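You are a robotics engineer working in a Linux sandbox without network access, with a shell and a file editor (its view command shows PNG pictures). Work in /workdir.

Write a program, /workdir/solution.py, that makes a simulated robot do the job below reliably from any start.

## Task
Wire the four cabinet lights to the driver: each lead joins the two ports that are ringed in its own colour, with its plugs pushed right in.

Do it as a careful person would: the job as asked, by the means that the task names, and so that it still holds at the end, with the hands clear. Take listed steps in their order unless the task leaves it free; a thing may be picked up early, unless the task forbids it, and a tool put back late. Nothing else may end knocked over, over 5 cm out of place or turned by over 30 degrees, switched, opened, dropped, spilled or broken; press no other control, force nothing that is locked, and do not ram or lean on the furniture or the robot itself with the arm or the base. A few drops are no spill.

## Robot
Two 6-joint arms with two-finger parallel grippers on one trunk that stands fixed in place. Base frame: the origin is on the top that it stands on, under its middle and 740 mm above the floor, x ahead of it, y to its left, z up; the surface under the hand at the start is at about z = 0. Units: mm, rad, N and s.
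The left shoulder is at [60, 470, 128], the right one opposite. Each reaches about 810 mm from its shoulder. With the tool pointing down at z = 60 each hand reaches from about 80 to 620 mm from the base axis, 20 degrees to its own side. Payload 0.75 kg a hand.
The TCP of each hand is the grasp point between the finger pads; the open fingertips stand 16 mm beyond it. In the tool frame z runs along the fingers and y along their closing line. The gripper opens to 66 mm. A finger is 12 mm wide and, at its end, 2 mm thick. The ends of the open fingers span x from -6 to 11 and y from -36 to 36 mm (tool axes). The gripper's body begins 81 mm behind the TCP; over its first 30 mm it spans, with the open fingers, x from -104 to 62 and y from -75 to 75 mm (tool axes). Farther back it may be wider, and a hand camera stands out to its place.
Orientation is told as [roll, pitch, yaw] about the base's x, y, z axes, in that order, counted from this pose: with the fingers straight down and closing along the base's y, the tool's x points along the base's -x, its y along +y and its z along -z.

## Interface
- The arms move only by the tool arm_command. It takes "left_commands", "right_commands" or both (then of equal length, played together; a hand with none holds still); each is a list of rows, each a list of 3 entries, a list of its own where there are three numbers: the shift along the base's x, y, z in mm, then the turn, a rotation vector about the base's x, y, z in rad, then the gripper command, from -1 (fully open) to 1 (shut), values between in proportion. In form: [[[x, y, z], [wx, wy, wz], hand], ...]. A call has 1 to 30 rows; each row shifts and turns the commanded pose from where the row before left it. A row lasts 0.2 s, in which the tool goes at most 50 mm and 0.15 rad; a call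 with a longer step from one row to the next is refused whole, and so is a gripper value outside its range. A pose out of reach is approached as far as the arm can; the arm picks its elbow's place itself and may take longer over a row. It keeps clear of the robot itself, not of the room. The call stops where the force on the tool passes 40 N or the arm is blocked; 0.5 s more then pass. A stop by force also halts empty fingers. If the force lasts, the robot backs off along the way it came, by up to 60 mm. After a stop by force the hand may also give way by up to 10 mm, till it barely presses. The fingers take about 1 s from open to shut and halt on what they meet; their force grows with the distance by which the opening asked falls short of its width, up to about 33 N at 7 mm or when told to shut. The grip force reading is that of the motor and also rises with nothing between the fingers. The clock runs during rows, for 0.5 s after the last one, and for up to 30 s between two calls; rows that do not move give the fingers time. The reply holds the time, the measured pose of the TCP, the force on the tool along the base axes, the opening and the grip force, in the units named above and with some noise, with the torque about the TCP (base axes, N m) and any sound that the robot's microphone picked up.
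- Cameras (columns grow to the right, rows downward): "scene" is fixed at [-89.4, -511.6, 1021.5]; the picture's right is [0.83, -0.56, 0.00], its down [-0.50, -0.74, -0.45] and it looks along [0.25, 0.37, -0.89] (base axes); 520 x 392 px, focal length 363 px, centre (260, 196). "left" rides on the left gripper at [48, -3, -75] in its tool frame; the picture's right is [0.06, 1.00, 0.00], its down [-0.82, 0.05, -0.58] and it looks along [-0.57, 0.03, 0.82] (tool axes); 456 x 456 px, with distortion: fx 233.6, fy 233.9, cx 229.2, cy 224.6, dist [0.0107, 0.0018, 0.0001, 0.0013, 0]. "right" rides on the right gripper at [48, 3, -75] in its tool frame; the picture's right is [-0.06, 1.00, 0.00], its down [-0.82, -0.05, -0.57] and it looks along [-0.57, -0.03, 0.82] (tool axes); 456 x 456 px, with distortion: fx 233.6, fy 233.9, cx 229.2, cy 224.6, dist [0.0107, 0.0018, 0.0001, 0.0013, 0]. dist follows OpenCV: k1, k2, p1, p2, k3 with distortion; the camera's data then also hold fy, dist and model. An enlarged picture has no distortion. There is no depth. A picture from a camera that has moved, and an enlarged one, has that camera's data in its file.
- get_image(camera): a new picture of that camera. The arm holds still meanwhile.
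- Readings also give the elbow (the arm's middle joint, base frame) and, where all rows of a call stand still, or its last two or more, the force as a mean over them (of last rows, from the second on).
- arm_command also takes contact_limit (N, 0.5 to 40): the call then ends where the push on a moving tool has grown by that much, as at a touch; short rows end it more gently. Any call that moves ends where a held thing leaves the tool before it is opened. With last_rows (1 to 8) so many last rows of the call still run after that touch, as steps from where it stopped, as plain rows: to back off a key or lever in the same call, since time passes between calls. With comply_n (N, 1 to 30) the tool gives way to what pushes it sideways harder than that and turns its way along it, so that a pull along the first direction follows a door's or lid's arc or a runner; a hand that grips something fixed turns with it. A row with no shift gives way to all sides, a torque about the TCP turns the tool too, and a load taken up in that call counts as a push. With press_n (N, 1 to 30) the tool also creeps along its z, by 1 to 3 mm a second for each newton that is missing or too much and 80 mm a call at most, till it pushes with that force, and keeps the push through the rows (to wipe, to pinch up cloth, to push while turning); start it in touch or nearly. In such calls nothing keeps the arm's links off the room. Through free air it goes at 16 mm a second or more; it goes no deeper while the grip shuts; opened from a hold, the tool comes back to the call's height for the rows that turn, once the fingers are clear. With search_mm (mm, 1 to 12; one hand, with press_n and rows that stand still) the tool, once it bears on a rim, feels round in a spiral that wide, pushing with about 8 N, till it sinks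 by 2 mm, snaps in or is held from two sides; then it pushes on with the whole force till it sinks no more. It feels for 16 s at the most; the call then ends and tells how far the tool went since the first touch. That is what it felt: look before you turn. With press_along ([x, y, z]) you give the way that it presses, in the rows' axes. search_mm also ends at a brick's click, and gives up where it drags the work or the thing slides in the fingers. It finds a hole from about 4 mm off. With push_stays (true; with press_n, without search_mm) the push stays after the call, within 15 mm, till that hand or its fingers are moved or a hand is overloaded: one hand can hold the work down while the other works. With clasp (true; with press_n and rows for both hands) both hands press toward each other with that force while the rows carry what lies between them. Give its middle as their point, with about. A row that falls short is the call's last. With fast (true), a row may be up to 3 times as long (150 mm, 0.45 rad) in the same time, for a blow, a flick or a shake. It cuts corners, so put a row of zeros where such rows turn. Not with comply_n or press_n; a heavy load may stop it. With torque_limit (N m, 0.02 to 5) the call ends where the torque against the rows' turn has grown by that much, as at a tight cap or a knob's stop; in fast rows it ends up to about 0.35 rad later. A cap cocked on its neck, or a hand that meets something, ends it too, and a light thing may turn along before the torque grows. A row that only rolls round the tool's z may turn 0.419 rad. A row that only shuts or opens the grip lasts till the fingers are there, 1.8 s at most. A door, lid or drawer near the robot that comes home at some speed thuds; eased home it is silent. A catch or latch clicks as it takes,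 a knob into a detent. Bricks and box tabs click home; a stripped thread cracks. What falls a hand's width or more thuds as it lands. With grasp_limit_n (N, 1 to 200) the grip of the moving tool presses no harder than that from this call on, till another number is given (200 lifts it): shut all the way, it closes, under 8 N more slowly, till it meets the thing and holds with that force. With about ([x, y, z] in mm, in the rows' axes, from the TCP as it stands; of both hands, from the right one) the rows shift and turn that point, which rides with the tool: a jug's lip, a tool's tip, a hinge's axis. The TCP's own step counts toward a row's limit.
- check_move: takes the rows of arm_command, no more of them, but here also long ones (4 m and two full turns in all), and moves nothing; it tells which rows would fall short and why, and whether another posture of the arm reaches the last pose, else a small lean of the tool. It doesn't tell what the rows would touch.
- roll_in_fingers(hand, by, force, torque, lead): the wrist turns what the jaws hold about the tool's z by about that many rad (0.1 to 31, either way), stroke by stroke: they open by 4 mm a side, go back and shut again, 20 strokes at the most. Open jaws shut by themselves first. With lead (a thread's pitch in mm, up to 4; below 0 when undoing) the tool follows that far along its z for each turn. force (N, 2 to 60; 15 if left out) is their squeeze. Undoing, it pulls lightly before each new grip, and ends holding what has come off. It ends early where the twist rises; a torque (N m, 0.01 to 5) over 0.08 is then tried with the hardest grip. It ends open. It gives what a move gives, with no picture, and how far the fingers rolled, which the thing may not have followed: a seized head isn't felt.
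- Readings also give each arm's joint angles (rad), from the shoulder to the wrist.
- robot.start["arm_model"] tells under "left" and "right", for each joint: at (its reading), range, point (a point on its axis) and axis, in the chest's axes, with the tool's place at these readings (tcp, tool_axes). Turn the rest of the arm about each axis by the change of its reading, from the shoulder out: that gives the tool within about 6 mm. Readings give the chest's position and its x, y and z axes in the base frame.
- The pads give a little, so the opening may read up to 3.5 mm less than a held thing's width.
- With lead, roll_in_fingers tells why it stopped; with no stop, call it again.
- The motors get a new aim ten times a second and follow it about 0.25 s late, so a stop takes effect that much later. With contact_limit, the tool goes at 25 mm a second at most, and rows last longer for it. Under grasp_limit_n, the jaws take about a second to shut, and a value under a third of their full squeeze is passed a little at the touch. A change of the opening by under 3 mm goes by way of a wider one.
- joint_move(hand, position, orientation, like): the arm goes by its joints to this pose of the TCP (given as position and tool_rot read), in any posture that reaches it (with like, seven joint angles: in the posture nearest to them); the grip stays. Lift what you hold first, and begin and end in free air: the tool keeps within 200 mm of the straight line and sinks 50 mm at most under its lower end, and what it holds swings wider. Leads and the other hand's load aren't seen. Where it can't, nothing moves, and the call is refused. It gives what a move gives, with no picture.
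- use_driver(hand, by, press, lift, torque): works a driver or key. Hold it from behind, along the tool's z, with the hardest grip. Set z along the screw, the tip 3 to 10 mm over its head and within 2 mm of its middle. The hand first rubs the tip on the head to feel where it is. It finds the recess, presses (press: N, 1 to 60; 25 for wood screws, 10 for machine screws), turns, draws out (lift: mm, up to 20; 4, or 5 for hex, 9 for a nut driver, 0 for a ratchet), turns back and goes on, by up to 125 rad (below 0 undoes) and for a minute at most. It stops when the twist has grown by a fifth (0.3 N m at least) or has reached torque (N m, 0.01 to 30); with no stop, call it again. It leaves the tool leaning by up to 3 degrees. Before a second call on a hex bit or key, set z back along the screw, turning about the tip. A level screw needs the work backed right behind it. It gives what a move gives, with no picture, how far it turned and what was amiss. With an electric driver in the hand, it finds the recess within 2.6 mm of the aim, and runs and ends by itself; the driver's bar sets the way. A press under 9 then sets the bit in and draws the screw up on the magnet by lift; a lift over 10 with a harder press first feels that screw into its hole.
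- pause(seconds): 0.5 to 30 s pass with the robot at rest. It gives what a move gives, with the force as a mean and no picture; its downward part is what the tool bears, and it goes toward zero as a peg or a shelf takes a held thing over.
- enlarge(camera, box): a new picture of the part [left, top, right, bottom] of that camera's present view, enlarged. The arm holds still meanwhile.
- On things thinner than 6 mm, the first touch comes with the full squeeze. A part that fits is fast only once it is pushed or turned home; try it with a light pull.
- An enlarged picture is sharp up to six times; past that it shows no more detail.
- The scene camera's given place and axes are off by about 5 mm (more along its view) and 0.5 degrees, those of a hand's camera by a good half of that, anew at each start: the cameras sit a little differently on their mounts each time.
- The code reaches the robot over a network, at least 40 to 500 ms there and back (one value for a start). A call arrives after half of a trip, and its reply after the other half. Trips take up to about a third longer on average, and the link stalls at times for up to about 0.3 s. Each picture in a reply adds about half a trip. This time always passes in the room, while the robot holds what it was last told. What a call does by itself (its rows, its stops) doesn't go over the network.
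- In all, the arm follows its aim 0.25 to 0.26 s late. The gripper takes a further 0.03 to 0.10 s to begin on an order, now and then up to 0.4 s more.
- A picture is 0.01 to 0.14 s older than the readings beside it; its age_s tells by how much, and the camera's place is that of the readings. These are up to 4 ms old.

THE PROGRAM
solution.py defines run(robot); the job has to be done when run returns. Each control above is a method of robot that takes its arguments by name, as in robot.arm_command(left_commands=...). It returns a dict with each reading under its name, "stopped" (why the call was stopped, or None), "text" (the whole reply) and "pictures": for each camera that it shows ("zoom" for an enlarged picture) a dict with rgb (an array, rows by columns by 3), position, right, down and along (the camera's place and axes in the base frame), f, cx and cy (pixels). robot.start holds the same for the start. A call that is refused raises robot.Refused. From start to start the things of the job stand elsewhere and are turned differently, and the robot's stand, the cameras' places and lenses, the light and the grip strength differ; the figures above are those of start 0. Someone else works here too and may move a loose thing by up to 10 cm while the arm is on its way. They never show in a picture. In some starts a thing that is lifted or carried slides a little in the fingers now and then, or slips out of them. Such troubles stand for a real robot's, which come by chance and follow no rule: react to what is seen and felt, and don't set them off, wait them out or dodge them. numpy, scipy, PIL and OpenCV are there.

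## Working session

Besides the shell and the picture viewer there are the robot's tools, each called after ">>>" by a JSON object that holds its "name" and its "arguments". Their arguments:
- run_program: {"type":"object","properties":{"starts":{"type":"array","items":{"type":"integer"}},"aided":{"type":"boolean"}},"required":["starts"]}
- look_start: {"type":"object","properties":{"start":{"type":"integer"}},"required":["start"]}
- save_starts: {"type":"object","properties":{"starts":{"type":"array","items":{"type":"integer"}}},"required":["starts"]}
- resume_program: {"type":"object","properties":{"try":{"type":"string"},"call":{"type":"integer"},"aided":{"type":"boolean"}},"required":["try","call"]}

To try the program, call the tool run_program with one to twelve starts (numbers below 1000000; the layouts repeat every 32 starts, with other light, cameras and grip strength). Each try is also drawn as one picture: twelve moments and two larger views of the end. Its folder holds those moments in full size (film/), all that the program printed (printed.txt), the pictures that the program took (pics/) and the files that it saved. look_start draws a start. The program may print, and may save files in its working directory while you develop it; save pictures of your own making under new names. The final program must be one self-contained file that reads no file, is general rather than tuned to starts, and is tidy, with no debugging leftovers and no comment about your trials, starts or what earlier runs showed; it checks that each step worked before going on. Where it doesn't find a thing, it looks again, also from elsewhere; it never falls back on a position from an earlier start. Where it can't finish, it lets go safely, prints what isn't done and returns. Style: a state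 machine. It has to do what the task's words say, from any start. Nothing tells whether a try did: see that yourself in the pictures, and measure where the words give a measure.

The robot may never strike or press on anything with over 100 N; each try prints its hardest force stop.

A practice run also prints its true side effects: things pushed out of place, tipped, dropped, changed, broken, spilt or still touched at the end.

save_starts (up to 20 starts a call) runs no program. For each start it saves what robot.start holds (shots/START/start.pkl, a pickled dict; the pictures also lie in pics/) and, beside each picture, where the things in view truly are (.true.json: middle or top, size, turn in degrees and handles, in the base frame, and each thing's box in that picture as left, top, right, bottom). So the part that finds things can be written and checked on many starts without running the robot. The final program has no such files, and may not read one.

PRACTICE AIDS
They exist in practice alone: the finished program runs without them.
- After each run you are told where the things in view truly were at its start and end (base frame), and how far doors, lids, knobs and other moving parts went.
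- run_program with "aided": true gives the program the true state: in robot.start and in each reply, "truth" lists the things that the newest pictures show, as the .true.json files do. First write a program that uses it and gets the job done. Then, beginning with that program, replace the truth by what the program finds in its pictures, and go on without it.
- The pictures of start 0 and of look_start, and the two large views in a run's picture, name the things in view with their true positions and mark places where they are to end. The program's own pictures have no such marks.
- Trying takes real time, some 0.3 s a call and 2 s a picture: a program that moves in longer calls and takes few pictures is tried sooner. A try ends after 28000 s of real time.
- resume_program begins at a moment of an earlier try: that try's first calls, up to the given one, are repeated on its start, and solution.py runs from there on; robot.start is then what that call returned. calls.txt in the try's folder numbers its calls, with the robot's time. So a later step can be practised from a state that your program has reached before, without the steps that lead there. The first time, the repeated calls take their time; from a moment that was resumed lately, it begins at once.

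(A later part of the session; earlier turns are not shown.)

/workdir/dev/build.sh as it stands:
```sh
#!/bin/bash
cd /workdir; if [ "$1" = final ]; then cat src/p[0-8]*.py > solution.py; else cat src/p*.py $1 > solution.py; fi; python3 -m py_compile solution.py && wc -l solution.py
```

```bash
cd /workdir; cat src/p1_vision.py src/p1b_panel.py
```

```text
# ---------------------------------------------------------------- pictures

HUES = {"red": (2, 9, 16), "yellow": (50, 14, 22), "green": (128, 22, 40), "blue": (219, 16, 30)}


class View:
    """A picture with its camera, placed in the base frame as the arm reads it."""

    def __init__(self, picture):
        self.rgb = cv2.GaussianBlur(np.asarray(picture["rgb"], np.float32), (0, 0), 0.7)
        self.pos = np.array(picture["position"], float)
        axes = np.stack([picture["right"], picture["down"], picture["along"]], 1)
        self.axes = Rotation.from_matrix(axes).as_matrix()
        self.focal = np.array([picture["f"], picture.get("fy", picture["f"])], float)
        self.centre = np.array([picture["cx"], picture["cy"]], float) - 0.5
        self.dist = np.array(picture.get("dist", np.zeros(5)), float)
        self.size = np.array(self.rgb.shape[1::-1])
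        self._tints = {}

    def depth(self, points):
        return (np.asarray(points) - self.pos) @ self.axes[:, 2]

    def project(self, points):
        local = (np.asarray(points, float) - self.pos) @ self.axes
        xy = np.clip(local[..., :2] / np.maximum(local[..., 2:], 1.0), -2, 2)
        if self.dist.any():
            k1, k2, p1, p2, k3 = self.dist
            x, y = xy[..., 0], xy[..., 1]
            r2 = np.minimum(x * x + y * y, 2.5)
            gain = 1 + r2 * (k1 + r2 * (k2 + r2 * k3))
            xy = np.stack([x * gain + 2 * p1 * x * y + p2 * (r2 + 2 * x * x),
                           y * gain + p1 * (r2 + 2 * y * y) + 2 * p2 * x * y], -1)
        return xy * self.focal + self.centre

    def rays(self, pixels):
        xy = (np.asarray(pixels, float).reshape(-1, 1, 2) - self.centre) / self.focal
        xy = cv2.undistortPoints(xy, np.eye(3), self.dist)[:, 0]
        return np.c_[xy, np.ones(len(xy))] @ self.axes.T

    def on_level(self, pixels, z):
        rays = self.rays(pixels)
        return self.pos + rays * ((z - self.pos[2]) / np.minimum(rays[:, 2:], -1e-3))

    def shows(self, pixels, margin=2):
        return ((pixels >= margin) & (pixels <= self.size - 1 - margin)).all(-1)

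    def pixels_per_mm(self, point):
        return self.focal[0] / max(float(self.depth(point)), 20.0)

    def tint(self, colour):
        """How strongly each pixel has this colour: its saturation, where the hue is right."""
        if colour not in self._tints:
            hue, full, none = HUES[colour]
            hsv = cv2.cvtColor(self.rgb / 255, cv2.COLOR_RGB2HSV)
            off = np.abs((hsv[..., 0] - hue + 180) % 360 - 180)
            gate = np.clip((none - off) / (none - full), 0, 1)
            lit = np.clip((hsv[..., 2] - 0.07) / 0.1, 0, 1)
            self._tints[colour] = (hsv[..., 1] * gate * lit).astype(np.float32)
        return self._tints[colour]

    def whiteness(self):
        """1 where a pixel is light and without colour, 0 where it is dark or coloured."""
        if "white" not in self._tints:
            high, low = self.rgb.max(2), self.rgb.min(2)
            grey = np.clip((0.3 - (high - low) / (high + 1)) / 0.15, 0, 1)
            self._tints["white"] = (grey * np.clip((high - 80) / 60, 0, 1)).astype(np.float32)
        return self._tints["white"]


def sample(image, pixels):
    """Bilinear samples of a picture at an array of pixel positions."""
    shape = pixels.shape[:-1]
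    flat = pixels.reshape(-1, 2).astype(np.float32)
    rows = -(-len(flat) // 1024)
    grid = np.zeros((rows * 1024, 2), np.float32)
    grid[:len(flat)] = flat
    out = cv2.remap(image, grid.reshape(rows, 1024, 2), None, cv2.INTER_LINEAR,
                    borderMode=cv2.BORDER_REPLICATE)
    return out.reshape((-1,) + image.shape[2:])[:len(flat)].reshape(shape + image.shape[2:])


def find_edges(view, colour, pixels, normals, reach, least=0.09):
    """Along each outward normal, where the colour ends. Gives the places, whether each is
    a clear edge, and the colour just outside it."""
    step, half = 0.5, 6
    n = int(np.ceil(reach / step))
    along = np.arange(-n - half, n + half + 1) * step
    track = pixels[:, None] + normals[:, None] * along[None, :, None]
    tint = sample(view.tint(colour), track)
    total = np.concatenate([np.zeros((len(pixels), 1)), np.cumsum(tint, 1)], 1)
    mid = np.arange(half, half + 2 * n + 1)
    inside = (total[:, mid] - total[:, mid - half]) / half
    outside = (total[:, mid + half + 1] - total[:, mid + 1]) / half
    fall = inside - outside
    best = np.argmax(fall * (1 - 0.35 * (along[mid] / max(reach, 1)) ** 2), 1)
    index = np.arange(len(pixels))
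    coarse = along[mid][best]
    good = (fall[index, best] > least) & (inside[index, best] > 0.25)

    # The edge itself lies where a pixel is an even mixture of the two sides.
    fine = np.arange(-8, 9) * step
    rgb = sample(view.rgb, pixels[:, None] + normals[:, None] * (coarse[:, None] + fine)[..., None])
    inner, outer = rgb[:, :3].mean(1), rgb[:, -3:].mean(1)
    across = inner - outer
    share = np.einsum("ijk,ik->ij", rgb - outer[:, None], across) / ((across ** 2).sum(1)[:, None] + 1)
    shift = np.clip(share[:, 2:-2], 0, 1).sum(1) * step - 6.5 * step
    found = pixels + normals * (coarse + np.clip(shift, -2, 2))[:, None]
    return found, good & view.shows(found, 4), outer


def image_normals(view, points, outward, tangents):
    """Unit normals in the picture of a curve in space, on the side of `outward`."""
    base = view.project(points)
    along = unit(view.project(points + 0.1 * tangents) - base)
    normals = np.stack([along[:, 1], -along[:, 0]], 1)
    side = np.sign(((view.project(points + 0.1 * outward) - base) * normals).sum(1))
    return base, normals * side[:, None]


# ---------------------------------------------------------------- plugs

PIN_LENGTH, PIN_RADIUS = 9.5, 2.75
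BODY_LENGTH, BODY_RADIUS = 24.0, 6.5
SLEEVE_LENGTH, SLEEVE_RADII = 10.0, (4.4, 2.7)


class Plug:
    """A plug's pose: the middle of the face that the pin stands on, and the way the pin points."""

    def __init__(self, face, axis, quality=0.0):
        self.face, self.axis, self.quality = np.array(face, float), unit(axis), quality

    def at(self, s):
        return self.face + self.axis * s

    @property
    def tip(self):
        return self.at(PIN_LENGTH)

    @property
    def middle(self):
        return self.at(-BODY_LENGTH / 2)

    @property
    def tail(self):
        return self.at(-BODY_LENGTH - SLEEVE_LENGTH)

    @property
    def dip(self):
        """The angle by which the pin points below the level."""
        return float(np.arcsin(-self.axis[2]))

    @property
    def slant(self):
        """Of a plug in the tool frame: its angle to the tool's x."""
        return float(np.arctan2(self.axis[2], self.axis[0]))

    @property
    def bottom(self):
        rim = BODY_RADIUS * np.cos(self.dip)
        return min(self.tip[2] - 0.3 * rim, self.face[2] - rim, self.at(-BODY_LENGTH)[2] - rim)

    def moved(self, axes, shift):
        return Plug(axes @ self.face + shift, axes @ self.axis, self.quality)


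def plug_outline(plug, eye):
    """Points of the coloured part's outline seen from `eye`, with their outward
    directions, tangents and the name of the stretch that each belongs to."""
    a = plug.axis
    offset = eye - plug.face
    ahead = offset @ a
    near = offset - ahead * a
    distance = max(norm(near), 2 * BODY_RADIUS)
    near = unit(near)
    side = np.cross(a, near)
    parts = []

    def flank(name, s, r):
        for sign in (1, -1):
            k = (r / distance)[:, None]
            out = k * near + sign * np.sqrt(1 - k * k) * side
            parts.append((plug.face + s[:, None] * a + r[:, None] * out, out, np.tile(a, (len(s), 1)), name))

    def rim(name, s, t, sign, way):
        t = t[:, None] / BODY_RADIUS
        c = np.sqrt(1 - t * t)
        points = plug.at(s) + BODY_RADIUS * (sign * c * near + t * side)
        parts.append((points, np.tile(way * a, (len(t), 1)), c * side - sign * t * near, name))

    flank("flank", np.linspace(-1, -23, 23), np.full(23, BODY_RADIUS))
    s = np.linspace(0.3, 0.9, 6)
    flank("sleeve", -BODY_LENGTH - s * SLEEVE_LENGTH, SLEEVE_RADII[0] + s * np.diff(SLEEVE_RADII))
    t = np.array([3.4, 3.9, 4.4, 4.9, 5.3, 5.7])
    rim("front", 0.0, np.r_[t, -t], 1 if ahead < 0 else -1, 1)
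    rim("neck", 0.0, np.linspace(-2.6, 2.6, 7), 1, 1)
    t = np.array([5.2, 5.5, 5.8])
    rim("rear", -BODY_LENGTH, np.r_[t, -t], 1 if ahead > -BODY_LENGTH else -1, -1)
    names = np.concatenate([[p[3]] * len(p[0]) for p in parts])
    return [np.concatenate([p[k] for p in parts]) for k in range(3)] + [names]


def fit_plug(view, colour, guess, prior, reaches=(3.0, 2.0, 1.0, 0.6), usable=None):
    """Fit a plug's outline to the picture. `prior(plug)` gives further residuals."""
    plug = guess
    for reach in reaches:
        scale = view.pixels_per_mm(plug.middle)
        points, outward, tangents, names = plug_outline(plug, view.pos)
        pixels, normals = image_normals(view, points, outward, tangents)
        found, good, _ = find_edges(view, colour, pixels, normals, max(reach * scale, 1.5))
        wanted = view.shows(pixels, 4)
        if (view.pos - plug.face) @ plug.axis > 0:
            wanted &= names != "neck"
        if usable:
            wanted &= usable(points, names)
        good &= wanted
        if good.sum() < 10:
            return Plug(plug.face, plug.axis, 0.0)
        across = np.linalg.svd(plug.axis[None])[2][1:]
        tolerance = max(0.5, 0.25 * reach * scale) if reach > 0.7 else 0.5

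        def varied(x, base=plug, across=across):
            axis = unit(base.axis + 0.05 * x[3:] @ across)
            return Plug(base.middle + x[:3] + axis * BODY_LENGTH / 2, axis)

        def misses(x):
            model = view.project(plug_outline(varied(x), view.pos)[0])
            return ((model - found) * normals).sum(1)

        def cost(x):
            miss = misses(x)[good] / tolerance
            return np.r_[np.sign(miss) * np.sqrt(np.log1p(miss ** 2)), prior(varied(x))]

        x = least_squares(cost, np.zeros(5), method="lm", max_nfev=90).x
        close = good & (np.abs(misses(x)) < max(1.0, 0.25 * scale))
        plug = varied(x)
        parts = [wanted & np.isin(names, part) for part in (["flank"], ["sleeve"], ["front", "neck"], ["rear"])]
        plug.quality = np.mean([close[part].mean() for part in parts if part.any()])
    return plug


def patch(s_range, t_values, count):
    s, t = np.meshgrid(np.linspace(*s_range, count), t_values)
    return np.stack([s.ravel(), t.ravel()], 1)


PLUG_PATCHES = {
    "front": patch((-11, -2), (-4.5, -2, 2, 4.5), 3),
    "back": patch((-22, -13), (-4.5, -2, 2, 4.5), 3),
    "sleeve": patch((-32, -26), (-1, 1), 3),
    "pin": patch((3, 7), (-1, 1), 3),
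    "left": patch((-22, -2), (9, 10.5), 5),
    "right": patch((-22, -2), (-9, -10.5), 5),
    "waist": patch((-34, -28), (-6.5, 6.5), 3),
}


def plug_candidates(view, colour, level, most=6):
    """Places in the picture that look like a plug lying with its axis at height `level`."""
    tint = view.tint(colour)
    rows, columns = np.nonzero(cv2.erode(tint, np.ones((3, 3), np.uint8)) > 0.3)
    if not len(rows):
        return []
    spots = view.on_level(np.c_[columns, rows], level)
    spots = spots[np.linalg.norm(spots - view.pos, axis=1) < 650]
    spots = np.unique(np.round(spots / [2, 2, 1]), axis=0) * [2, 2, 1]
    if not len(spots):
        return []
    circle = np.array([4.2 * heading(a) for a in np.arange(8) * np.pi / 4])
    thick = np.sort(sample(tint, view.project(spots[:, None] + circle)), 1)[:, 1]
    spots = spots[np.argsort(-thick)[:min(int((thick > 0.27).sum()), 2500)]]
    if not len(spots):
        return []

    yaws = np.arange(36) * np.pi / 18
    scores = np.zeros((len(spots), len(yaws)))
    for k, yaw in enumerate(yaws):
        frame = np.stack([heading(yaw), heading(yaw + np.pi / 2)])
        mean = {name: sample(tint, view.project(spots[:, None] + (points + [12, 0]) @ frame)).mean(1)
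                for name, points in PLUG_PATCHES.items()}
        body = np.minimum(np.minimum(mean["front"], mean["back"]), mean["sleeve"] * 1.3)
        around = 0.4 * mean["pin"] + 0.2 * (mean["left"] + mean["right"] + mean["waist"])
        scores[:, k] = body - around
    best = scores.max(1)
    found = []
    while len(found) < most and best.max() > 0.12:
        i = int(np.argmax(best))
        axis = heading(yaws[np.argmax(scores[i])])
        found.append(Plug(spots[i] + 12 * axis, axis, best[i]))
        best[np.linalg.norm(spots - spots[i], axis=1) < 11] = 0
    return found


def refit_plug(view, colour, guess, level_doubt=12.0, reaches=(3.0, 2.0, 1.0, 0.6)):
    """Fit a loose plug. It may lie flat or rest on its pin with the cable holding its tail up."""
    def prior(plug):
        dip = -plug.axis[2]
        return [(plug.middle[2] - guess.middle[2]) / level_doubt, dip / (0.3 if dip > 0 else 0.06)]

    plug = fit_plug(view, colour, guess, prior, reaches)
    if sample(view.tint(colour), view.project([plug.at(s) for s in (5, 6.5, 8)])).mean() > 0.4:
        plug.quality *= 0.8
    return plug


def loose_plugs(view, colour, levels, may_be):
    """The loose plugs of a colour in a close picture, the best fit first."""
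    guesses = [guess for level in levels for guess in plug_candidates(view, colour, level, 4) if may_be(guess)]
    kept = []
    for plug in sorted((refit_plug(view, colour, guess) for guess in guesses), key=lambda p: -p.quality):
        apart = [angle_between(plug.middle - view.pos, k.middle - view.pos) * view.depth(k.middle) for k in kept]
        if plug.quality > 0.6 and min(apart, default=99) > 9:
            kept.append(plug)
    return kept

# ---------------------------------------------------------------- ports and panel

RING_OUTER, RING_INNER = 13.0, 6.1
# The ports on the panel (along it, across it, height): the driver's row, then the lights' row.
PORTS = np.array([[u, -50.0, 42.0] for u in (-75, -25, 25, 75)]
                 + [[u, 23.0, 33.5] for u in (-150, -50, 50, 150)])


def circle(radius, count, phase=0.0):
    a = (np.arange(count) + phase) * 2 * np.pi / count
    return radius * np.stack([np.cos(a), np.sin(a), np.zeros(count)], 1)


def ring_scores(view, colour, centres, axes=np.eye(3), size=1.0):
    """How well a ring of this colour on a white ground fits at each of the centres."""
    def read(image, radius, count):
        return sample(image, view.project(centres[:, None] + circle(radius * size, count) @ axes.T))

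    tint = view.tint(colour)
    band = np.minimum(np.minimum(read(tint, 8.0, 16), read(tint, 10.7, 16)), 0.45).mean(1)
    outside = read(view.whiteness(), 14.3, 16).mean(1)
    inside = np.minimum(read(tint, 4.0, 6), 0.45).mean(1)
    return band / 0.45 * (0.3 + 0.7 * outside) * (1 - 0.5 * inside / 0.45)


def fit_rings(view, origin, axes, rings, prior, reaches):
    """Fit the pose of a set of rings, each given as (colour, centre in the set's own frame).
    Gives the pose and, for each ring, the share of its edge that was found in place."""
    spokes = circle(1.0, 36)
    tangents = np.cross(UP, spokes)
    shares = np.zeros(len(rings))
    for reach in reaches:
        model, found, normals, good, owner, scales = [], [], [], [], [], []
        for k, (colour, centre) in enumerate(rings):
            scale = view.pixels_per_mm(origin + axes @ centre)
            for radius, way, every in ((RING_OUTER, 1, 1), (RING_INNER, -1, 2)):
                local = centre + radius * spokes[::every]
                pixels, normal = image_normals(view, origin + local @ axes.T,
                                               way * spokes[::every] @ axes.T, tangents[::every] @ axes.T)
                edge, clear, beyond = find_edges(view, colour, pixels, normal, max(reach * scale, 1.5))
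                white = (np.ptp(beyond, axis=1) < 0.3 * beyond.max(1)) & (beyond.max(1) > 90)
                for store, value in ((model, local), (found, edge), (normals, normal), (good, clear & white)):
                    store.append(value)
                owner.append(np.full(len(local), k))
                scales.append(np.full(len(local), scale))
        model, found, normals, good, owner, scales = map(np.concatenate, (model, found, normals, good, owner, scales))
        if good.sum() < 12:
            return origin, axes, np.zeros(len(rings))
        pivot = model[good].mean(0)
        tolerance = np.maximum(0.5, 0.25 * reach * scales) if reach > 0.7 else 0.5

        def varied(x, origin=origin, axes=axes, pivot=pivot):
            turned = turn(0.02 * x[3:]) @ axes
            return origin + axes @ pivot + x[:3] - turned @ pivot, turned

        def misses(x):
            o, a = varied(x)
            return ((view.project(o + model @ a.T) - found) * normals).sum(1)

        def cost(x):
            miss = (misses(x) / tolerance)[good]
            return np.r_[np.sign(miss) * np.sqrt(np.log1p(miss ** 2)), prior(*varied(x)), 0.01 * x]

        x = least_squares(cost, np.zeros(6), method="lm", max_nfev=120).x
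        close = good & (np.abs(misses(x)) < np.maximum(1.0, 0.2 * scales))
        shares = np.array([close[owner == k].mean() for k in range(len(rings))])
        origin, axes = varied(x)
    return origin, axes, shares


class Port:
    def __init__(self, centre, normal, quality):
        self.centre, self.normal, self.quality = centre, normal, quality


def find_port(view, colour, near, normal, radius):
    """The ring of this colour within `radius` mm of `near`, or None."""
    axes = shortest_turn(UP, normal)
    sight = unit(near - view.pos)
    frame = np.linalg.svd(sight[None])[2]
    across = np.arange(-radius, radius + 0.1, 1.2)
    deep = np.arange(-radius, radius + 0.1, 6.0) if radius > 6 else np.array([-3.0, 0.0, 3.0])
    offsets = np.stack(np.meshgrid(deep, across, across), -1).reshape(-1, 3)
    centres = near + offsets[np.linalg.norm(offsets, axis=1) < radius + 2] @ frame
    scores = ring_scores(view, colour, centres, axes)
    if scores.max() < 0.25:
        return None

    def prior(_, fitted):
        return np.r_[np.cross(fitted[:, 2], normal) / 0.05, fitted[:, 0] @ axes[:, 1] / 0.001]

    centre, fitted, shares = fit_rings(view, centres[np.argmax(scores)], axes, [(colour, np.zeros(3))],
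                                       prior, (2.0, 1.2, 0.7, 0.4))
    return Port(centre, fitted[:, 2], shares[0]) if shares[0] > 0.3 else None


class Panel:
    """The panel's pose and the colour of each of its ports."""

    def __init__(self, origin, axes, colours):
        self.origin, self.axes, self.colours = origin, axes, colours

    def place(self, local):
        return self.origin + np.asarray(local) @ self.axes.T

    def local(self, points):
        return (np.asarray(points) - self.origin) @ self.axes

    def port(self, index):
        return self.place(PORTS[index])


def rings_in(view):
    """The rings that a picture from above shows, as (colour, place, score)."""
    rings = []
    for colour in HUES:
        rows, columns = np.nonzero(view.tint(colour) > 0.3)
        if not len(rows):
            continue
        spots = view.on_level(np.c_[columns, rows], 38.0)
        spots = spots[np.linalg.norm(spots - view.pos, axis=1) < 600]
        spots = np.unique(np.round(spots / [4, 4, 1]), axis=0) * [4, 4, 1]
        spots = (spots[:, None] + circle(9.0, 8)).reshape(-1, 3)
        spots = np.unique(np.round(spots / [1.5, 1.5, 1]), axis=0) * [1.5, 1.5, 1]
        if not len(spots):
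            continue
        scores = np.max([ring_scores(view, colour, spots, size=s) for s in (0.92, 1.0, 1.08)], 0)
        for _ in range(3):
            i = int(np.argmax(scores))
            if scores[i] < 0.3:
                break
            rings.append((colour, spots[i], scores[i]))
            scores[np.linalg.norm(spots - spots[i], axis=1) < 25] = 0
    return rings


def find_panel(view, colours):
    """The panel in a picture from above, or None. `colours` holds the ports' colours as far
    as they are known; the panel that comes back knows those of the rings seen too."""
    rings = rings_in(view)
    best, best_score = None, 0.0
    places = np.array([r[1] for r in rings])
    flat = np.array([r[1][0] + 1j * r[1][1] for r in rings])
    slots = PORTS[:, 0] + 1j * PORTS[:, 1]
    for (a, b), (i, j) in itertools.product(itertools.combinations(range(len(rings)), 2),
                                            itertools.permutations(range(len(PORTS)), 2)):
        gain = (flat[b] - flat[a]) / (slots[j] - slots[i])
        if not 0.85 < abs(gain) < 1.18:
            continue
        away = np.abs((flat[a] + (slots - slots[i]) * gain)[:, None] - flat)
        pairs = [(s, r) for s, r in enumerate(away.argmin(1))
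                 if away[s, r] < 14 and colours[s] in (None, rings[r][0])]
        score = sum(1 - away[s, r] / 40 for s, r in pairs)
        if score > best_score and len(pairs) >= 4 and pairs[0][0] < 4 <= pairs[-1][0]:
            best, best_score = (pairs, np.angle(gain)), score
    if best is None:
        return None
    pairs, yaw = best
    seen, matched = np.array(pairs).T
    axes = rot_z(yaw)
    origin = places[matched].mean(0) - axes @ PORTS[seen].mean(0)
    pixels = view.project(places[matched])

    def prior(o, a):
        return np.r_[np.cross(a[:, 2], UP) / 0.05, o[2] / 15.0]

    def cost(x):
        o, a = origin + x[:3], turn(x[3:]) @ axes
        return np.r_[(view.project(o + PORTS[seen] @ a.T) - pixels).ravel() / 1.5, prior(o, a)]

    x = least_squares(cost, np.zeros(6), loss="soft_l1").x
    origin, axes, shares = fit_rings(view, origin + x[:3], turn(x[3:]) @ axes,
                                     [(rings[r][0], PORTS[s]) for s, r in pairs], prior, (2.5, 1.5, 0.7))
    if (shares > 0.3).sum() < 4:
        return None
    colours = list(colours)
    for (s, r), share in zip(pairs, shares):
        if share > 0.3:
            colours[s] = rings[r][0]
    return Panel(origin, axes, colours)


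def may_be_empty(view, colour, centre):
    """Whether a wide picture shows a port's ring with little of its colour in the middle."""
    middle = sample(view.tint(colour), view.project(centre + np.vstack([circle(1.5, 4), circle(4.0, 12)])))
    return ring_scores(view, colour, centre[None])[0] > 0.45 and (middle > 0.25).mean() < 0.4


def socket_share(view, port):
    """How much of the bare metal rim of a port's socket a close picture shows."""
    rim = port.centre + circle(5.0, 24) @ shortest_turn(UP, port.normal).T
    return (sample(view.whiteness(), view.project(rim)) > 0.4).mean()


def stands_right_in(view, colour, port):
    """Whether the plug in a port comes right down to the ring, with no metal showing at
    its foot. None if the picture can't tell."""
    axes = shortest_turn(UP, port.normal)
    eye = (view.pos - port.centre) @ axes
    arc = np.array([heading(bearing(eye) + a) for a in rad(np.linspace(-30, 30, 7))]) @ axes.T

    def tint(name, radius, height=0.0):
        return np.median(sample(view.tint(name), view.project(port.centre + radius * arc + height * port.normal)))

    body = min(tint(colour, BODY_RADIUS, height) for height in (9, 14, 19))
    radii = (3.5, 4.5, 5.5)
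    covered = any(tint(other, radius) > 0.3 for other in HUES if other != colour for radius in radii)
    if body < 0.25 or covered or angle_between(eye, UP) < rad(35):
        return None
    return min(tint(colour, radius) for radius in radii) > 0.35 * body
```

```bash
cd /workdir; dev/build.sh; nproc
```

```text
1644 solution.py
2
```

>>> {"name": "run_program", "arguments": {"starts": [0,1,2,3,4,5,8,9,10,11,12,13]}}

```text
start 0: the program ran to its end; ended at 679 s after 493 calls; force stops 0; side effects: none; picture: runs/024_start0/film.png
truly, at the start (base frame, mm): red light lead middle [321.0, 550.0, 3.0]; red barrel plug middle [315.0, 446.0, 7.0], turned -53.0 degrees; red barrel plug middle [356.0, 454.0, 7.0], turned -165.0 degrees; yellow light lead middle [242.0, 593.0, 3.0]; yellow barrel plug middle [217.0, 475.0, 6.0], turned -10.0 degrees; yellow barrel plug middle [278.0, 514.0, 6.0], turned 179.0 degrees; green light lead middle [437.0, -457.0, 3.0]; green barrel plug middle [416.0, -356.0, 7.0], turned -170.0 degrees; green barrel plug middle [458.0, -356.0, 7.0], turned -27.0 degrees; blue light lead middle [285.0, -461.0, 3.0]; blue barrel plug middle [239.0, -369.0, 7.0], turned -29.0 degrees; blue barrel plug middle [279.0, -358.0, 7.0], turned 3.0 degrees; cabinet light panel middle [251.0, 49.0, 21.0], turned -108.0 degrees
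truly, at the end (base frame, mm): red light lead middle [295.0, 118.0, 59.0]; red barrel plug middle [309.0, 253.0, 12.0], turned -149.0 degrees; yellow light lead middle [329.0, 129.0, 41.0]; yellow barrel plug middle [294.0, 270.0, 11.0], turned -121.0 degrees; yellow barrel plug middle [285.0, 90.0, 46.0], turned -140.0 degrees; green light lead middle [225.0, 38.0, 118.0]; green barrel plug middle [177.0, -6.0, 54.0], turned -80.0 degrees; green barrel plug middle [254.0, -5.0, 46.0], turned -52.0 degrees; blue light lead middle [261.0, 111.0, 77.0]; blue barrel plug middle [371.0, 58.0, 14.0], turned 11.0 degrees; blue barrel plug middle [193.0, 42.0, 54.0], turned -83.0 degrees; cabinet light panel middle [251.0, 49.0, 21.0], turned -108.0 degrees
ug has slid to where the hand has no room
== recover t576 pic145 left blue 7
== survey t579 pic145 left blue 7
   panel (array([239. ,  43.4,   2.7]), -111, 'yrbgrygb')
== choose t583 pic146 left blue 7
== find t583 pic146 left blue 7
   mount [array([-0.4,  2.9,  0.3])] 6
   spot blue [Plug([375.5  38.7  11.2] brg -55 dip -2 q0.97)]
== approach t589 pic148 left blue 7
   again Plug([376.3  47.7   6.6] brg -42 dip 36 q0.62) tool [369.3  48.3  86.6]
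Setback: the blue plug has slid to where the hand has no room
== recover t598 pic149 left blue 7
== survey t600 pic149 left blue 7
   panel (array([239.2,  43.7,   2.6]), -111, 'yrbgrygb')
== choose t604 pic150 left blue 7
== find t604 pic150 left blue 7
   mount [array([-0.3,  2.8, -0. ])] 7
   spot blue [Plug([375.   48.4  -3.4] brg -43 dip 36 q0.96)]
== approach t610 pic152 left blue 7
Setback: no grip on the blue plug is within reach
== recover t610 pic152 left blue 7
== survey t610 pic152 left blue 7
   panel (array([238.5,  37. ,   1.1]), -110, 'yrbgrygb')
== choose t615 pic153 left blue 7
== survey t622 pic153 right blue 7
   panel (array([248. ,  42.7,  -1.2]), -107, 'yrbgrygb')
== choose t628 pic154 right blue 7
== find t628 pic154 right blue 7
   mount [array([-2.5, -2.5,  3.3])] 2
   spot blue [Plug([378.7  47.4  -1.6] brg -39 dip 34 q0.96)]
== approach t632 pic156 right blue 7
Setback: no grip on the blue plug is within reach
== recover t632 pic156 right blue 7
== survey t632 pic156 right blue 7
   panel (array([246.4,  42.9,   0.3]), -107, 'yrbgrygb')
== choose t636 pic157 right blue 7
== find t636 pic157 right blue 7
   mount [array([-2.5, -2.5,  3.3])] 2
   spot blue [Plug([378.7  47.4  -2.9] brg -40 dip 33 q0.96)]
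== approach t639 pic159 right blue 7
Setback: no grip on the blue plug is within reach
== recover t639 pic159 right blue 7
== survey t639 pic159 right blue 7
   panel (array([245.7,  42.4,   0.5]), -107, 'yrbgrygb')
== choose t644 pic160 right blue 7
== survey t649 pic160 left blue 7
   panel (array([236.8,  43.1,   3.6]), -111, 'yrbgrygb')
== choose t655 pic161 left blue 7
== find t655 pic161 left blue 7
   mount [array([-0.7,  2.8,  0.5])] 8
   spot blue [Plug([375.1  37.    9.6] brg -58 dip -1 q0.88)]
== approach t659 pic163 left blue 7
   again Plug([376.8  47.    5.4] brg -42 dip 34 q0.75) tool [368.4  45.1  82. ]
Setback: the blue plug has slid to where the hand has no room
== finish t667 pic165 left blue 7
Not plugged in: yellow at the driver, red at the light, blue at the light

start 1: the program ran to its end; ended at 1108 s after 694 calls; force stops 0; side effects: none; picture: runs/024_start1/film.png
truly, at the start (base frame, mm): red light lead middle [480.0, 423.0, 3.0]; red barrel plug middle [448.0, 325.0, 7.0], turned -130.0 degrees; red barrel plug middle [490.0, 321.0, 7.0], turned -175.0 degrees; yellow light lead middle [268.0, 543.0, 3.0]; yellow barrel plug middle [241.0, 443.0, 7.0], turned -14.0 degrees; yellow barrel plug middle [283.0, 440.0, 7.0], turned -170.0 degrees; green light lead middle [383.0, -464.0, 3.0]; green barrel plug middle [363.0, -363.0, 7.0], turned -4.0 degrees; blue light lead middle [291.0, -441.0, 3.0]; cabinet light panel middle [256.0, 0.0, 21.0], turned -81.0 degrees
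truly, at the end (base frame, mm): red light lead middle [250.0, 74.0, 47.0]; red barrel plug middle [239.0, 218.0, 10.0], turned -179.0 degrees; red barrel plug middle [198.0, 17.0, 55.0], turned -93.0 degrees; yellow light lead middle [311.0, 91.0, 40.0]; yellow barrel plug middle [263.0, 226.0, 10.0], turned -145.0 degrees; yellow barrel plug middle [267.0, 52.0, 47.0], turned -115.0 degrees; green light lead middle [264.0, -73.0, 63.0]; blue light lead middle [270.0, -79.0, 64.0]
== approach t982 pic241 left yellow 0
   again Plug([262.1 241.4   7.6] brg 102 dip -6 q0.84) tool [270.2 226.1  90.7]
Setback: the yellow plug has slid to where the hand has no room
== recover t991 pic242 left yellow 0
== survey t993 pic242 left yellow 0
   panel (array([257.2,  -0.5,  -2.1]), -82, 'yrbgrygb')
== choose t1000 pic243 left yellow 0
== find t1000 pic243 left yellow 0
   mount [array([ 3.8, -0. ,  1.8])] 9
   spot yellow [Plug([266.2 244.1  -3.9] brg 103 dip 17 q0.98)]
== approach t1004 pic245 left yellow 0
   again Plug([262.3 241.1   7.7] brg 102 dip -6 q0.79) tool [269.9 230.7  90.1]
Setback: the yellow plug has slid to where the hand has no room
== recover t1016 pic246 left yellow 0
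== survey t1019 pic246 left yellow 0
   panel (array([257.5,  -0.6,  -2.2]), -82, 'yrbgrygb')
== choose t1025 pic247 left yellow 0
== find t1025 pic247 left yellow 0
   mount [array([ 3.6, -0. ,  2.1])] 10
   spot yellow [Plug([264.4 245.    3.3] brg 102 dip 14 q0.96)]
== approach t1032 pic249 left yellow 0
   again Plug([262.4 240.5   1.4] brg 103 dip 19 q1.00) tool [268.3 228.7  95.9]
    angle 40
== grasp t1044 pic250 left yellow 0
   again Plug([261.4 240.8  10.1] brg 104 dip -3 q0.79) tool [266.6 224.1  39.6]
Setback: the yellow plug has slid to where the hand has no room
== recover t1044 pic251 left yellow 0
== survey t1047 pic251 left yellow 0
   panel (array([257. ,  -0.4,  -2.3]), -82, 'yrbgrygb')
== choose t1054 pic252 left yellow 0
== find t1054 pic252 left yellow 0
   mount [array([ 3.6, -0. ,  2.1])] 10
   spot yellow [Plug([264.4 241.8  -3.7] brg 103 dip 17 q1.00)]
== approach t1058 pic254 left yellow 0
   again Plug([262.3 241.    7.9] brg 103 dip -5 q0.87) tool [266.1 227.6  92.1]
Setback: the yellow plug has slid to where the hand has no room
== recover t1066 pic255 left yellow 0
== survey t1069 pic255 left yellow 0
   panel (array([257.1,  -0.6,  -2.2]), -82, 'yrbgrygb')
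== choose t1075 pic256 left yellow 0
== find t1075 pic256 left yellow 0
   mount [array([ 3.6, -0.1,  2.1])] 11
   spot yellow [Plug([266.4 244.3  -3.9] brg 103 dip 17 q0.98)]
== approach t1080 pic258 left yellow 0
   again Plug([261.9 240.7   0.8] brg 103 dip 18 q1.00) tool [272.5 227.8  89.8]
    angle 40
== grasp t1095 pic259 left yellow 0
   again Plug([261.2 240.5   9.9] brg 104 dip -3 q0.77) tool [265.6 224.9  38.5]
Setback: the yellow plug has slid to where the hand has no room
== finish t1095 pic260 left yellow 0
Not plugged in: yellow at the driver, red at the light

start 2: the program ran to its end; ended at 930 s after 752 calls; force stops 0; side effects: none; picture: runs/024_start2/film.png
truly, at the start (base frame, mm): red light lead middle [443.0, 388.0, 3.0]; red barrel plug middle [490.0, 296.0, 7.0], turned -84.0 degrees; red barrel plug middle [523.0, 323.0, 7.0], turned -129.0 degrees; yellow light lead middle [337.0, 556.0, 3.0]; yellow barrel plug middle [328.0, 453.0, 7.0], turned 176.0 degrees; green light lead middle [468.0, -541.0, 3.0]; green barrel plug middle [447.0, -441.0, 7.0], turned -170.0 degrees; green barrel plug middle [489.0, -441.0, 7.0], turned -27.0 degrees; blue light lead middle [370.0, -556.0, 3.0]; blue barrel plug middle [334.0, -460.0, 7.0], turned -33.0 degrees; blue barrel plug middle [375.0, -453.0, 7.0], turned -6.0 degrees; cabinet light panel middle [340.0, -5.0, 21.0], turned -78.0 degrees
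truly, at the end (base frame, mm): red light lead middle [340.0, 55.0, 79.0]; red barrel plug middle [328.0, 145.0, 47.0], turned -166.0 degrees; red barrel plug middle [282.0, 7.0, 54.0], turned -109.0 degrees; yellow light lead middle [276.0, 21.0, 71.0]; yellow barrel plug middle [348.0, 47.0, 46.0], turned -125.0 degrees; yellow barrel plug middle [271.0, 57.0, 54.0], turned 1.0 degrees; green light lead middle [385.0, -74.0, 71.0]; green barrel plug middle [302.0, -90.0, 55.0], turned -36.0 degrees; green barrel plug middle [368.0, -51.0, 47.0], turned -104.0 degrees; blue light lead middle [366.0, -59.0, 67.0]; blue barrel plug middle [388.0, -149.0, 47.0], turned -1.0 degrees; blue barrel plug middle [292.0, -41.0, 55.0], turned -94.0 degrees; folded green work t-shirt middle [241.0, 768.0, 29.0], turned -89.0 degrees; folded green work t-shirt middle [248.0, 771.0, 9.0], turned -91.0 degrees; cabinet light panel middle [340.0, -6.0, 21.0], turned -78.0 degrees
8  0.1 10.4] ang 7.0 ahead 6.7 q0.83 False
== lay_down t816 pic192 left red 4
    angle 31
== grasp t844 pic192 left red 4
   again Plug([472.7  66.8  15.4] brg -84 dip -8 q0.88) tool [472.1  88.5  19. ]
   again Plug([460.   59.7  10.8] brg -96 dip -2 q0.92) tool [461.5  80.7  20.9]
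   again Plug([455.9  58.9  10.5] brg -104 dip -4 q0.84) tool [461.5  79.9  21.4]
   grip held [12.7 -0.  20.3] ang 27.1 ahead 6.1 q0.88 True
== carry t854 pic196 left red 4
   grip held [13.   0.1 19.9] ang 26.2 ahead 6.2 q0.96 True
== align t862 pic197 left red 4
    port [330.9 142.1  37.6] q1.00 off along -4.1 across -1.3 h 37.2 az 70 held [13.   0.1 19.9] ang 26.2 ahead 6.2 q0.96
    port [332.8 146.4  34.6] q0.87 off along -4.1 across 1.1 h 23.4 az 70 held [13.  -0.2 19.6] ang 26.2 ahead 6.1 q0.82
    port [332.5 146.9  34.4] q0.74 off along -0.9 across 0.3 h 4.4 az 70 held [12.8  0.  20.2] ang 26.2 ahead 6.2 q1.00
    port [332.5 146.8  34.4] q0.76 off along 0.1 across 1.1 h 3.4 az 70 held [12.8  0.1 20.3] ang 26.3 ahead 6.2 q0.94
== insert t872 pic201 left red 4
    port [332.1 146.8  34.3] q0.57 off along 0.8 across 0.1 h -1.2 az 70 held [12.8 -0.  20.2] ang 26.3 ahead 6.2 q0.92
    port [332.2 147.1  34. ] q0.57 off along -1.2 across 0.2 h -3.2 az 70 held [12.9 -0.2 20.1] ang 26.4 ahead 6.2 q0.94
== push t876 pic203 left red 4
      push [336.1 158.2  59.1] F 8.3 q5 1.20
      push [336.  158.2  57.8] F 8.0 q5 1.20
      push [335.9 158.2  57.2] F 10.3 q5 1.20
      l t880 n1 [336.  157.8  53.6] F [-5.8  3.6 10. ] gap 11.2 q5 1.19 ['heard: snap']
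      push [336.  157.8  53.6] F 10.0 q5 1.19
    SEATED red off along -1.5 across -0.5 h -10.1
== release t880 pic203 left red 4
    examine 4 pic204 q0.41 True 
== survey t886 pic204 left red 4
   panel (array([327.4, -20.5,   1.1]), -80, 'yrbgrygb')
== choose t893 pic205 left red 4
== inspect t893 pic205 left red 4
    examine 0 pic207 q0.56 True 
    examine 1 pic208 q0.56 True 
    examine 4 pic209 q0.33 None 
    examine 5 pic210 q0.46 None 
    examine 4 pic212 q0.56 True 
    examine 5 pic213 q0.46 None 
    examine 5 pic215 q0.56 True 
    examine 2 pic217 None None 
    examine 3 pic218 q0.56 True 
    examine 6 pic219 q0.50 None 
    examine 7 pic220 q0.52 True 
    examine 2 pic222 None None 
    examine 6 pic223 q0.54 None 
    examine 2 pic225 None None 
    examine 6 pic226 q0.54 None 
    examine 2 pic228 q0.56 None 
    examine 6 pic229 q0.43 None 
== finish t920 pic229 left red 4
All four lights are wired.

start 3: the program ran to its end; ended at 1054 s after 811 calls; force stops 1, the hardest at 40 N; side effects: none; picture: runs/024_start3/film.png
truly, at the start (base frame, mm): red light lead middle [432.0, 545.0, 3.0]; red barrel plug middle [383.0, 454.0, 7.0], turned -140.0 degrees; red barrel plug middle [423.0, 442.0, 7.0], turned 175.0 degrees; yellow light lead middle [283.0, 536.0, 3.0]; yellow barrel plug middle [232.0, 446.0, 7.0], turned -28.0 degrees; yellow barrel plug middle [272.0, 433.0, 7.0], turned 175.0 degrees; green light lead middle [276.0, -445.0, 4.0]; green barrel plug middle [323.0, -354.0, 7.0], turned 153.0 degrees; green barrel plug middle [356.0, -379.0, 6.0], turned 139.0 degrees; blue light lead middle [283.0, -451.0, 4.0]; blue barrel plug middle [282.0, -353.0, 7.0], turned 46.0 degrees; cabinet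 light panel middle [280.0, 15.0, 21.0], turned -94.0 degrees
truly, at the end (base frame, mm): red light lead middle [241.0, 113.0, 67.0]; red barrel plug middle [228.0, 45.0, 55.0], turned -84.0 degrees; red barrel plug middle [311.0, 164.0, 47.0], turned -97.0 degrees; yellow light lead middle [246.0, 25.0, 90.0]; yellow barrel plug middle [232.0, 95.0, 55.0], turned 179.0 degrees; yellow barrel plug middle [303.0, 64.0, 46.0], turned -167.0 degrees; green light lead middle [309.0, -38.0, 80.0]; green barrel plug middle [295.0, -36.0, 46.0], turned -37.0 degrees; green barrel plug middle [220.0, -55.0, 54.0], turned 171.0 degrees; blue light lead middle [298.0, -38.0, 67.0]; blue barrel plug middle [287.0, -136.0, 46.0], turned -85.0 degrees; blue barrel plug middle [225.0, -5.0, 55.0], turned -100.0 degrees; cabinet light panel middle [280.0, 16.0, 21.0], turned -94.0 degrees
   again Plug([ 204.3 -233.4    1. ] brg -119 dip 12 q1.00) tool [ 213.6 -216.4   13.2]
   grip held [13.7 -0.3 17. ] ang 33.8 ahead 5.4 q0.83 True
== carry t971 pic258 right blue 7
   grip held [14.3 -0.3 15.7] ang 32.3 ahead 5.3 q0.91 True
== align t980 pic259 right blue 7
    port [ 279.3 -146.7   18.8] q0.96 off along 15.3 across 18.3 h 44.5 az -70 held [14.3 -0.3 15.7] ang 32.3 ahead 5.3 q0.91
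    port [ 268.8 -143.6   18.3] q0.70 off along 6.6 across 5.5 h 19.0 az -70 held [13.9 -0.2 16.7] ang 32.2 ahead 5.5 q0.80
    port [ 266.9 -142.1   19.2] q0.61 off along 3.3 across -0.5 h 1.1 az -70 held [13.8 -0.1 17.1] ang 32.2 ahead 5.6 q0.72
    port [ 267.1 -142.    19.3] q0.65 off along 0.8 across -3.3 h 5.0 az -70 held [13.9 -0.4 16.9] ang 32.2 ahead 5.5 q0.69
    port [ 266.9 -141.8   19.3] q0.63 off along 2.1 across -2.9 h 2.3 az -70 held [14.   0.  16.6] ang 32.2 ahead 5.5 q0.75
== insert t994 pic264 right blue 7
    port [ 267.  -141.6   19.9] q0.65 off along -1.5 across 0.0 h -1.7 az -70 held [13.9 -0.1 17.1] ang 32.3 ahead 5.6 q0.83
    port [ 266.9 -141.5   19.6] q0.67 off along -1.3 across 0.1 h -3.3 az -70 held [13.9 -0.1 17. ] ang 32.4 ahead 5.6 q0.70
== push t998 pic266 right blue 7
      push [ 269.8 -144.2   44.9] F 9.7 q5 0.96
      push [ 269.7 -144.1   44.2] F 7.1 q5 0.96
      push [ 269.4 -144.1   43.5] F 7.2 q5 0.95
      push [ 269.1 -143.9   42.7] F 9.3 q5 0.95
      push [ 269.  -144.    42.2] F 8.6 q5 0.95
      r t1005 n1 [ 269.1 -144.1   40.6] F [ 1.8 12.5  9.1] gap 11.5 q5 0.96 ['heard: snap']
      push [ 269.1 -144.1   40.6] F 9.1 q5 0.96
    SEATED blue off along -2.5 across 1.1 h -9.5
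== release t1005 pic266 right blue 7
    examine 7 pic267 q0.50 True 
== survey t1012 pic267 right blue 7
   panel (array([297.6,  16.4,   3.4]), -93, 'yrbgrygb')
== choose t1019 pic268 right blue 7
== inspect t1019 pic268 right blue 7
    examine 0 pic270 None None 
    examine 1 pic271 q0.56 None 
    examine 4 pic272 q0.56 True 
    examine 5 pic273 None None 
    examine 0 pic275 q0.41 None 
    examine 1 pic276 None None 
    examine 5 pic277 q0.56 None 
    examine 0 pic279 None None 
    examine 1 pic280 q0.44 None 
    examine 5 pic281 None None 
    examine 0 pic283 q0.46 None 
    examine 1 pic284 q0.52 None 
    examine 5 pic285 q0.46 True 
    examine 2 pic287 q0.54 True 
    examine 3 pic288 q0.56 True 
    examine 6 pic289 q0.54 True 
    examine 7 pic290 q0.56 True 
== finish t1043 pic290 right blue 7
All four lights are wired.

start 4: the program ran to its end; ended at 840 s after 559 calls; force stops 0; side effects: none; picture: runs/024_start4/film.png
truly, at the start (base frame, mm): red light lead middle [321.0, 570.0, 3.0]; red barrel plug middle [301.0, 469.0, 7.0], turned -123.0 degrees; red barrel plug middle [343.0, 470.0, 7.0], turned -167.0 degrees; yellow light lead middle [248.0, 570.0, 3.0]; yellow barrel plug middle [218.0, 471.0, 7.0], turned -16.0 degrees; yellow barrel plug middle [259.0, 467.0, 7.0], turned -172.0 degrees; green light lead middle [306.0, -472.0, 3.0]; green barrel plug middle [333.0, -373.0, 7.0], turned 162.0 degrees; green barrel plug middle [370.0, -392.0, 7.0], turned -47.0 degrees; blue light lead middle [251.0, -504.0, 4.0]; cabinet light panel middle [283.0, -5.0, 21.0], turned -103.0 degrees
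truly, at the end (base frame, mm): red light lead middle [266.0, 134.0, 44.0]; red barrel plug middle [235.0, 31.0, 54.0], turned -94.0 degrees; red barrel plug middle [313.0, 291.0, 7.0], turned -10.0 degrees; yellow light lead middle [336.0, 91.0, 42.0]; yellow barrel plug middle [288.0, 235.0, 11.0], turned -96.0 degrees; yellow barrel plug middle [312.0, 39.0, 46.0], turned -129.0 degrees; green light lead middle [265.0, -21.0, 118.0]; green barrel plug middle [213.0, -67.0, 55.0], turned -115.0 degrees; green barrel plug middle [291.0, -58.0, 47.0], turned -63.0 degrees; blue light lead middle [262.0, -80.0, 65.0]; blue barrel plug middle [225.0, -18.0, 55.0], turned -69.0 degrees
717 pic156 right yellow 0
== survey t723 pic156 left yellow 0
   panel (array([269. ,  -0. ,   5.8]), -102, 'yrbgrygb')
== choose t728 pic157 left yellow 0
== find t728 pic157 left yellow 0
   mount [array([3.1, 0.6, 0.7])] 5
   spot yellow [Plug([273.2 248.8   0.7] brg 102 dip 23 q0.95)]
== approach t731 pic159 left yellow 0
   again Plug([282.  251.3   9.3] brg 103 dip -5 q0.82) tool [279.5 235.2  97.2]
Setback: the yellow plug has slid to where the hand has no room
== recover t740 pic160 left yellow 0
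== survey t742 pic160 left yellow 0
   panel (array([269. ,   1. ,   5.5]), -102, 'yrbgrygb')
== choose t749 pic161 left yellow 0
== find t749 pic161 left yellow 0
   mount [array([3.3, 0.6, 0.4])] 6
   spot yellow [Plug([272.2 245.5   3.4] brg 103 dip 25 q0.75)]
== approach t753 pic163 left yellow 0
   again Plug([281.4 251.6   9.5] brg 105 dip -5 q0.81) tool [278.7 232.2 100.2]
Setback: the yellow plug has slid to where the hand has no room
== recover t764 pic164 left yellow 0
== survey t766 pic164 left yellow 0
   panel (array([268.9,   1.1,   5.4]), -102, 'yrbgrygb')
== choose t772 pic165 left yellow 0
== find t772 pic165 left yellow 0
   mount [array([3.3, 0.6, 0.4])] 6
   spot yellow [Plug([277.4 243.9   0.8] brg 103 dip 25 q1.00)]
== approach t780 pic167 left yellow 0
   again Plug([281.1 251.7   9.4] brg 105 dip -5 q0.79) tool [280.4 231.4  98.6]
Setback: the yellow plug has slid to where the hand has no room
== recover t786 pic168 left yellow 0
== survey t788 pic168 left yellow 0
   panel (array([268.7,   1. ,   5.6]), -102, 'yrbgrygb')
== choose t795 pic169 left yellow 0
== find t795 pic169 left yellow 0
   mount [array([3.3, 0.6, 0.4])] 6
   spot yellow [Plug([276.2 249.3  -0. ] brg 102 dip 22 q1.00)]
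== approach t798 pic171 left yellow 0
   again Plug([281.6 251.4  10.4] brg 105 dip -5 q0.75) tool [281.9 233.3  97.8]
Setback: the yellow plug has slid to where the hand has no room
== recover t806 pic172 left yellow 0
== survey t808 pic172 left yellow 0
   panel (array([268.9,   1.2,   5.7]), -102, 'yrbgrygb')
== choose t815 pic173 left yellow 0
== find t815 pic173 left yellow 0
   mount [array([3.1, 0.6, 0.7])] 7
   spot yellow [Plug([272.2 245.2   3.9] brg 103 dip 26 q0.73)]
== approach t819 pic175 left yellow 0
   again Plug([281.3 251.4   9.3] brg 105 dip -5 q0.82) tool [278.7 232.7 100.1]
Setback: the yellow plug has slid to where the hand has no room
== finish t830 pic176 left yellow 0
Not plugged in: yellow at the driver, red at the light

start 5: the program ran to its end; ended at 803 s after 681 calls; force stops 0; side effects: none; picture: runs/024_start5/film.png
truly, at the start (base frame, mm): red light lead middle [306.0, 544.0, 4.0]; red barrel plug middle [336.0, 446.0, 7.0], turned 18.0 degrees; red barrel plug middle [372.0, 466.0, 6.0], turned 26.0 degrees; yellow light lead middle [308.0, 553.0, 5.0]; yellow barrel plug middle [247.0, 468.0, 6.0], turned 152.0 degrees; yellow barrel plug middle [279.0, 457.0, 7.0], turned 140.0 degrees; green light lead middle [356.0, -485.0, 3.0]; green barrel plug middle [328.0, -386.0, 7.0], turned -166.0 degrees; green barrel plug middle [370.0, -383.0, 7.0], turned -23.0 degrees; blue light lead middle [276.0, -512.0, 3.0]; blue barrel plug middle [247.0, -413.0, 7.0], turned -24.0 degrees; blue barrel plug middle [289.0, -410.0, 7.0], turned -19.0 degrees; cabinet light panel middle [262.0, 16.0, 21.0], turned -94.0 degrees
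truly, at the end (base frame, mm): red light lead middle [289.0, 64.0, 84.0]; red barrel plug middle [216.0, 42.0, 55.0], turned -93.0 degrees; red barrel plug middle [306.0, 117.0, 23.0], turned -32.0 degrees; yellow light lead middle [290.0, 91.0, 86.0]; yellow barrel plug middle [291.0, 62.0, 46.0], turned -155.0 degrees; yellow barrel plug middle [218.0, 92.0, 55.0], turned 163.0 degrees; green light lead middle [295.0, -27.0, 74.0]; green barrel plug middle [211.0, -58.0, 55.0], turned -127.0 degrees; green barrel plug middle [284.0, -37.0, 48.0], turned -14.0 degrees; blue light lead middle [278.0, -38.0, 68.0]; blue barrel plug middle [278.0, -138.0, 46.0], turned 2.0 degrees; blue barrel plug middle [213.0, -8.0, 55.0], turned -78.0 degrees
was
== recover t641 pic182 left red 4
== survey t643 pic182 left red 4
   panel (array([256.5,   8.8,   9.2]), -95, 'yrbgrygb')
== choose t650 pic183 left red 4
== find t650 pic183 left red 4
   mount [array([ 0.4,  2.2, -0.5])] 8
   spot red []
   mount [array([ 0.4,  2.2, -0.5])] 8
   spot red []
   mount [array([ 0.6,  2.1, -0.7])] 9
   spot red [Plug([301.5 124.9  10.9] brg 60 dip 31 q0.84)]
== approach t670 pic192 left red 4
Setback: the red plug isn't where it was
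== recover t679 pic194 left red 4
== survey t681 pic194 left red 4
   panel (array([255.9,   8.4,   8.8]), -96, 'yrbgrygb')
== choose t688 pic195 left red 4
== find t688 pic195 left red 4
   mount [array([ 0.6,  2.1, -0.7])] 9
   spot red [Plug([302.4 123.1  18.8] brg 59 dip 32 q0.98)]
== approach t691 pic197 left red 4
Setback: the red plug isn't where it was
== recover t698 pic199 left red 4
== survey t700 pic199 left red 4
   panel (array([256.1,   8.7,   9. ]), -95, 'yrbgrygb')
== choose t707 pic200 left red 4
== find t707 pic200 left red 4
   mount [array([ 0.5,  2.2, -0.6])] 10
   spot red [Plug([304.3 125.8  21.1] brg 63 dip 35 q0.83)]
== approach t710 pic202 left red 4
Setback: the red plug isn't where it was
== recover t720 pic204 left red 4
== survey t722 pic204 left red 4
   panel (array([255.8,   8.7,   8.9]), -95, 'yrbgrygb')
== choose t728 pic205 left red 4
== survey t733 pic205 right red 4
   panel (array([262.5,  33.9,  10.4]), -95, 'yrbgrygb')
    examine 5 pic207 q0.39 None 
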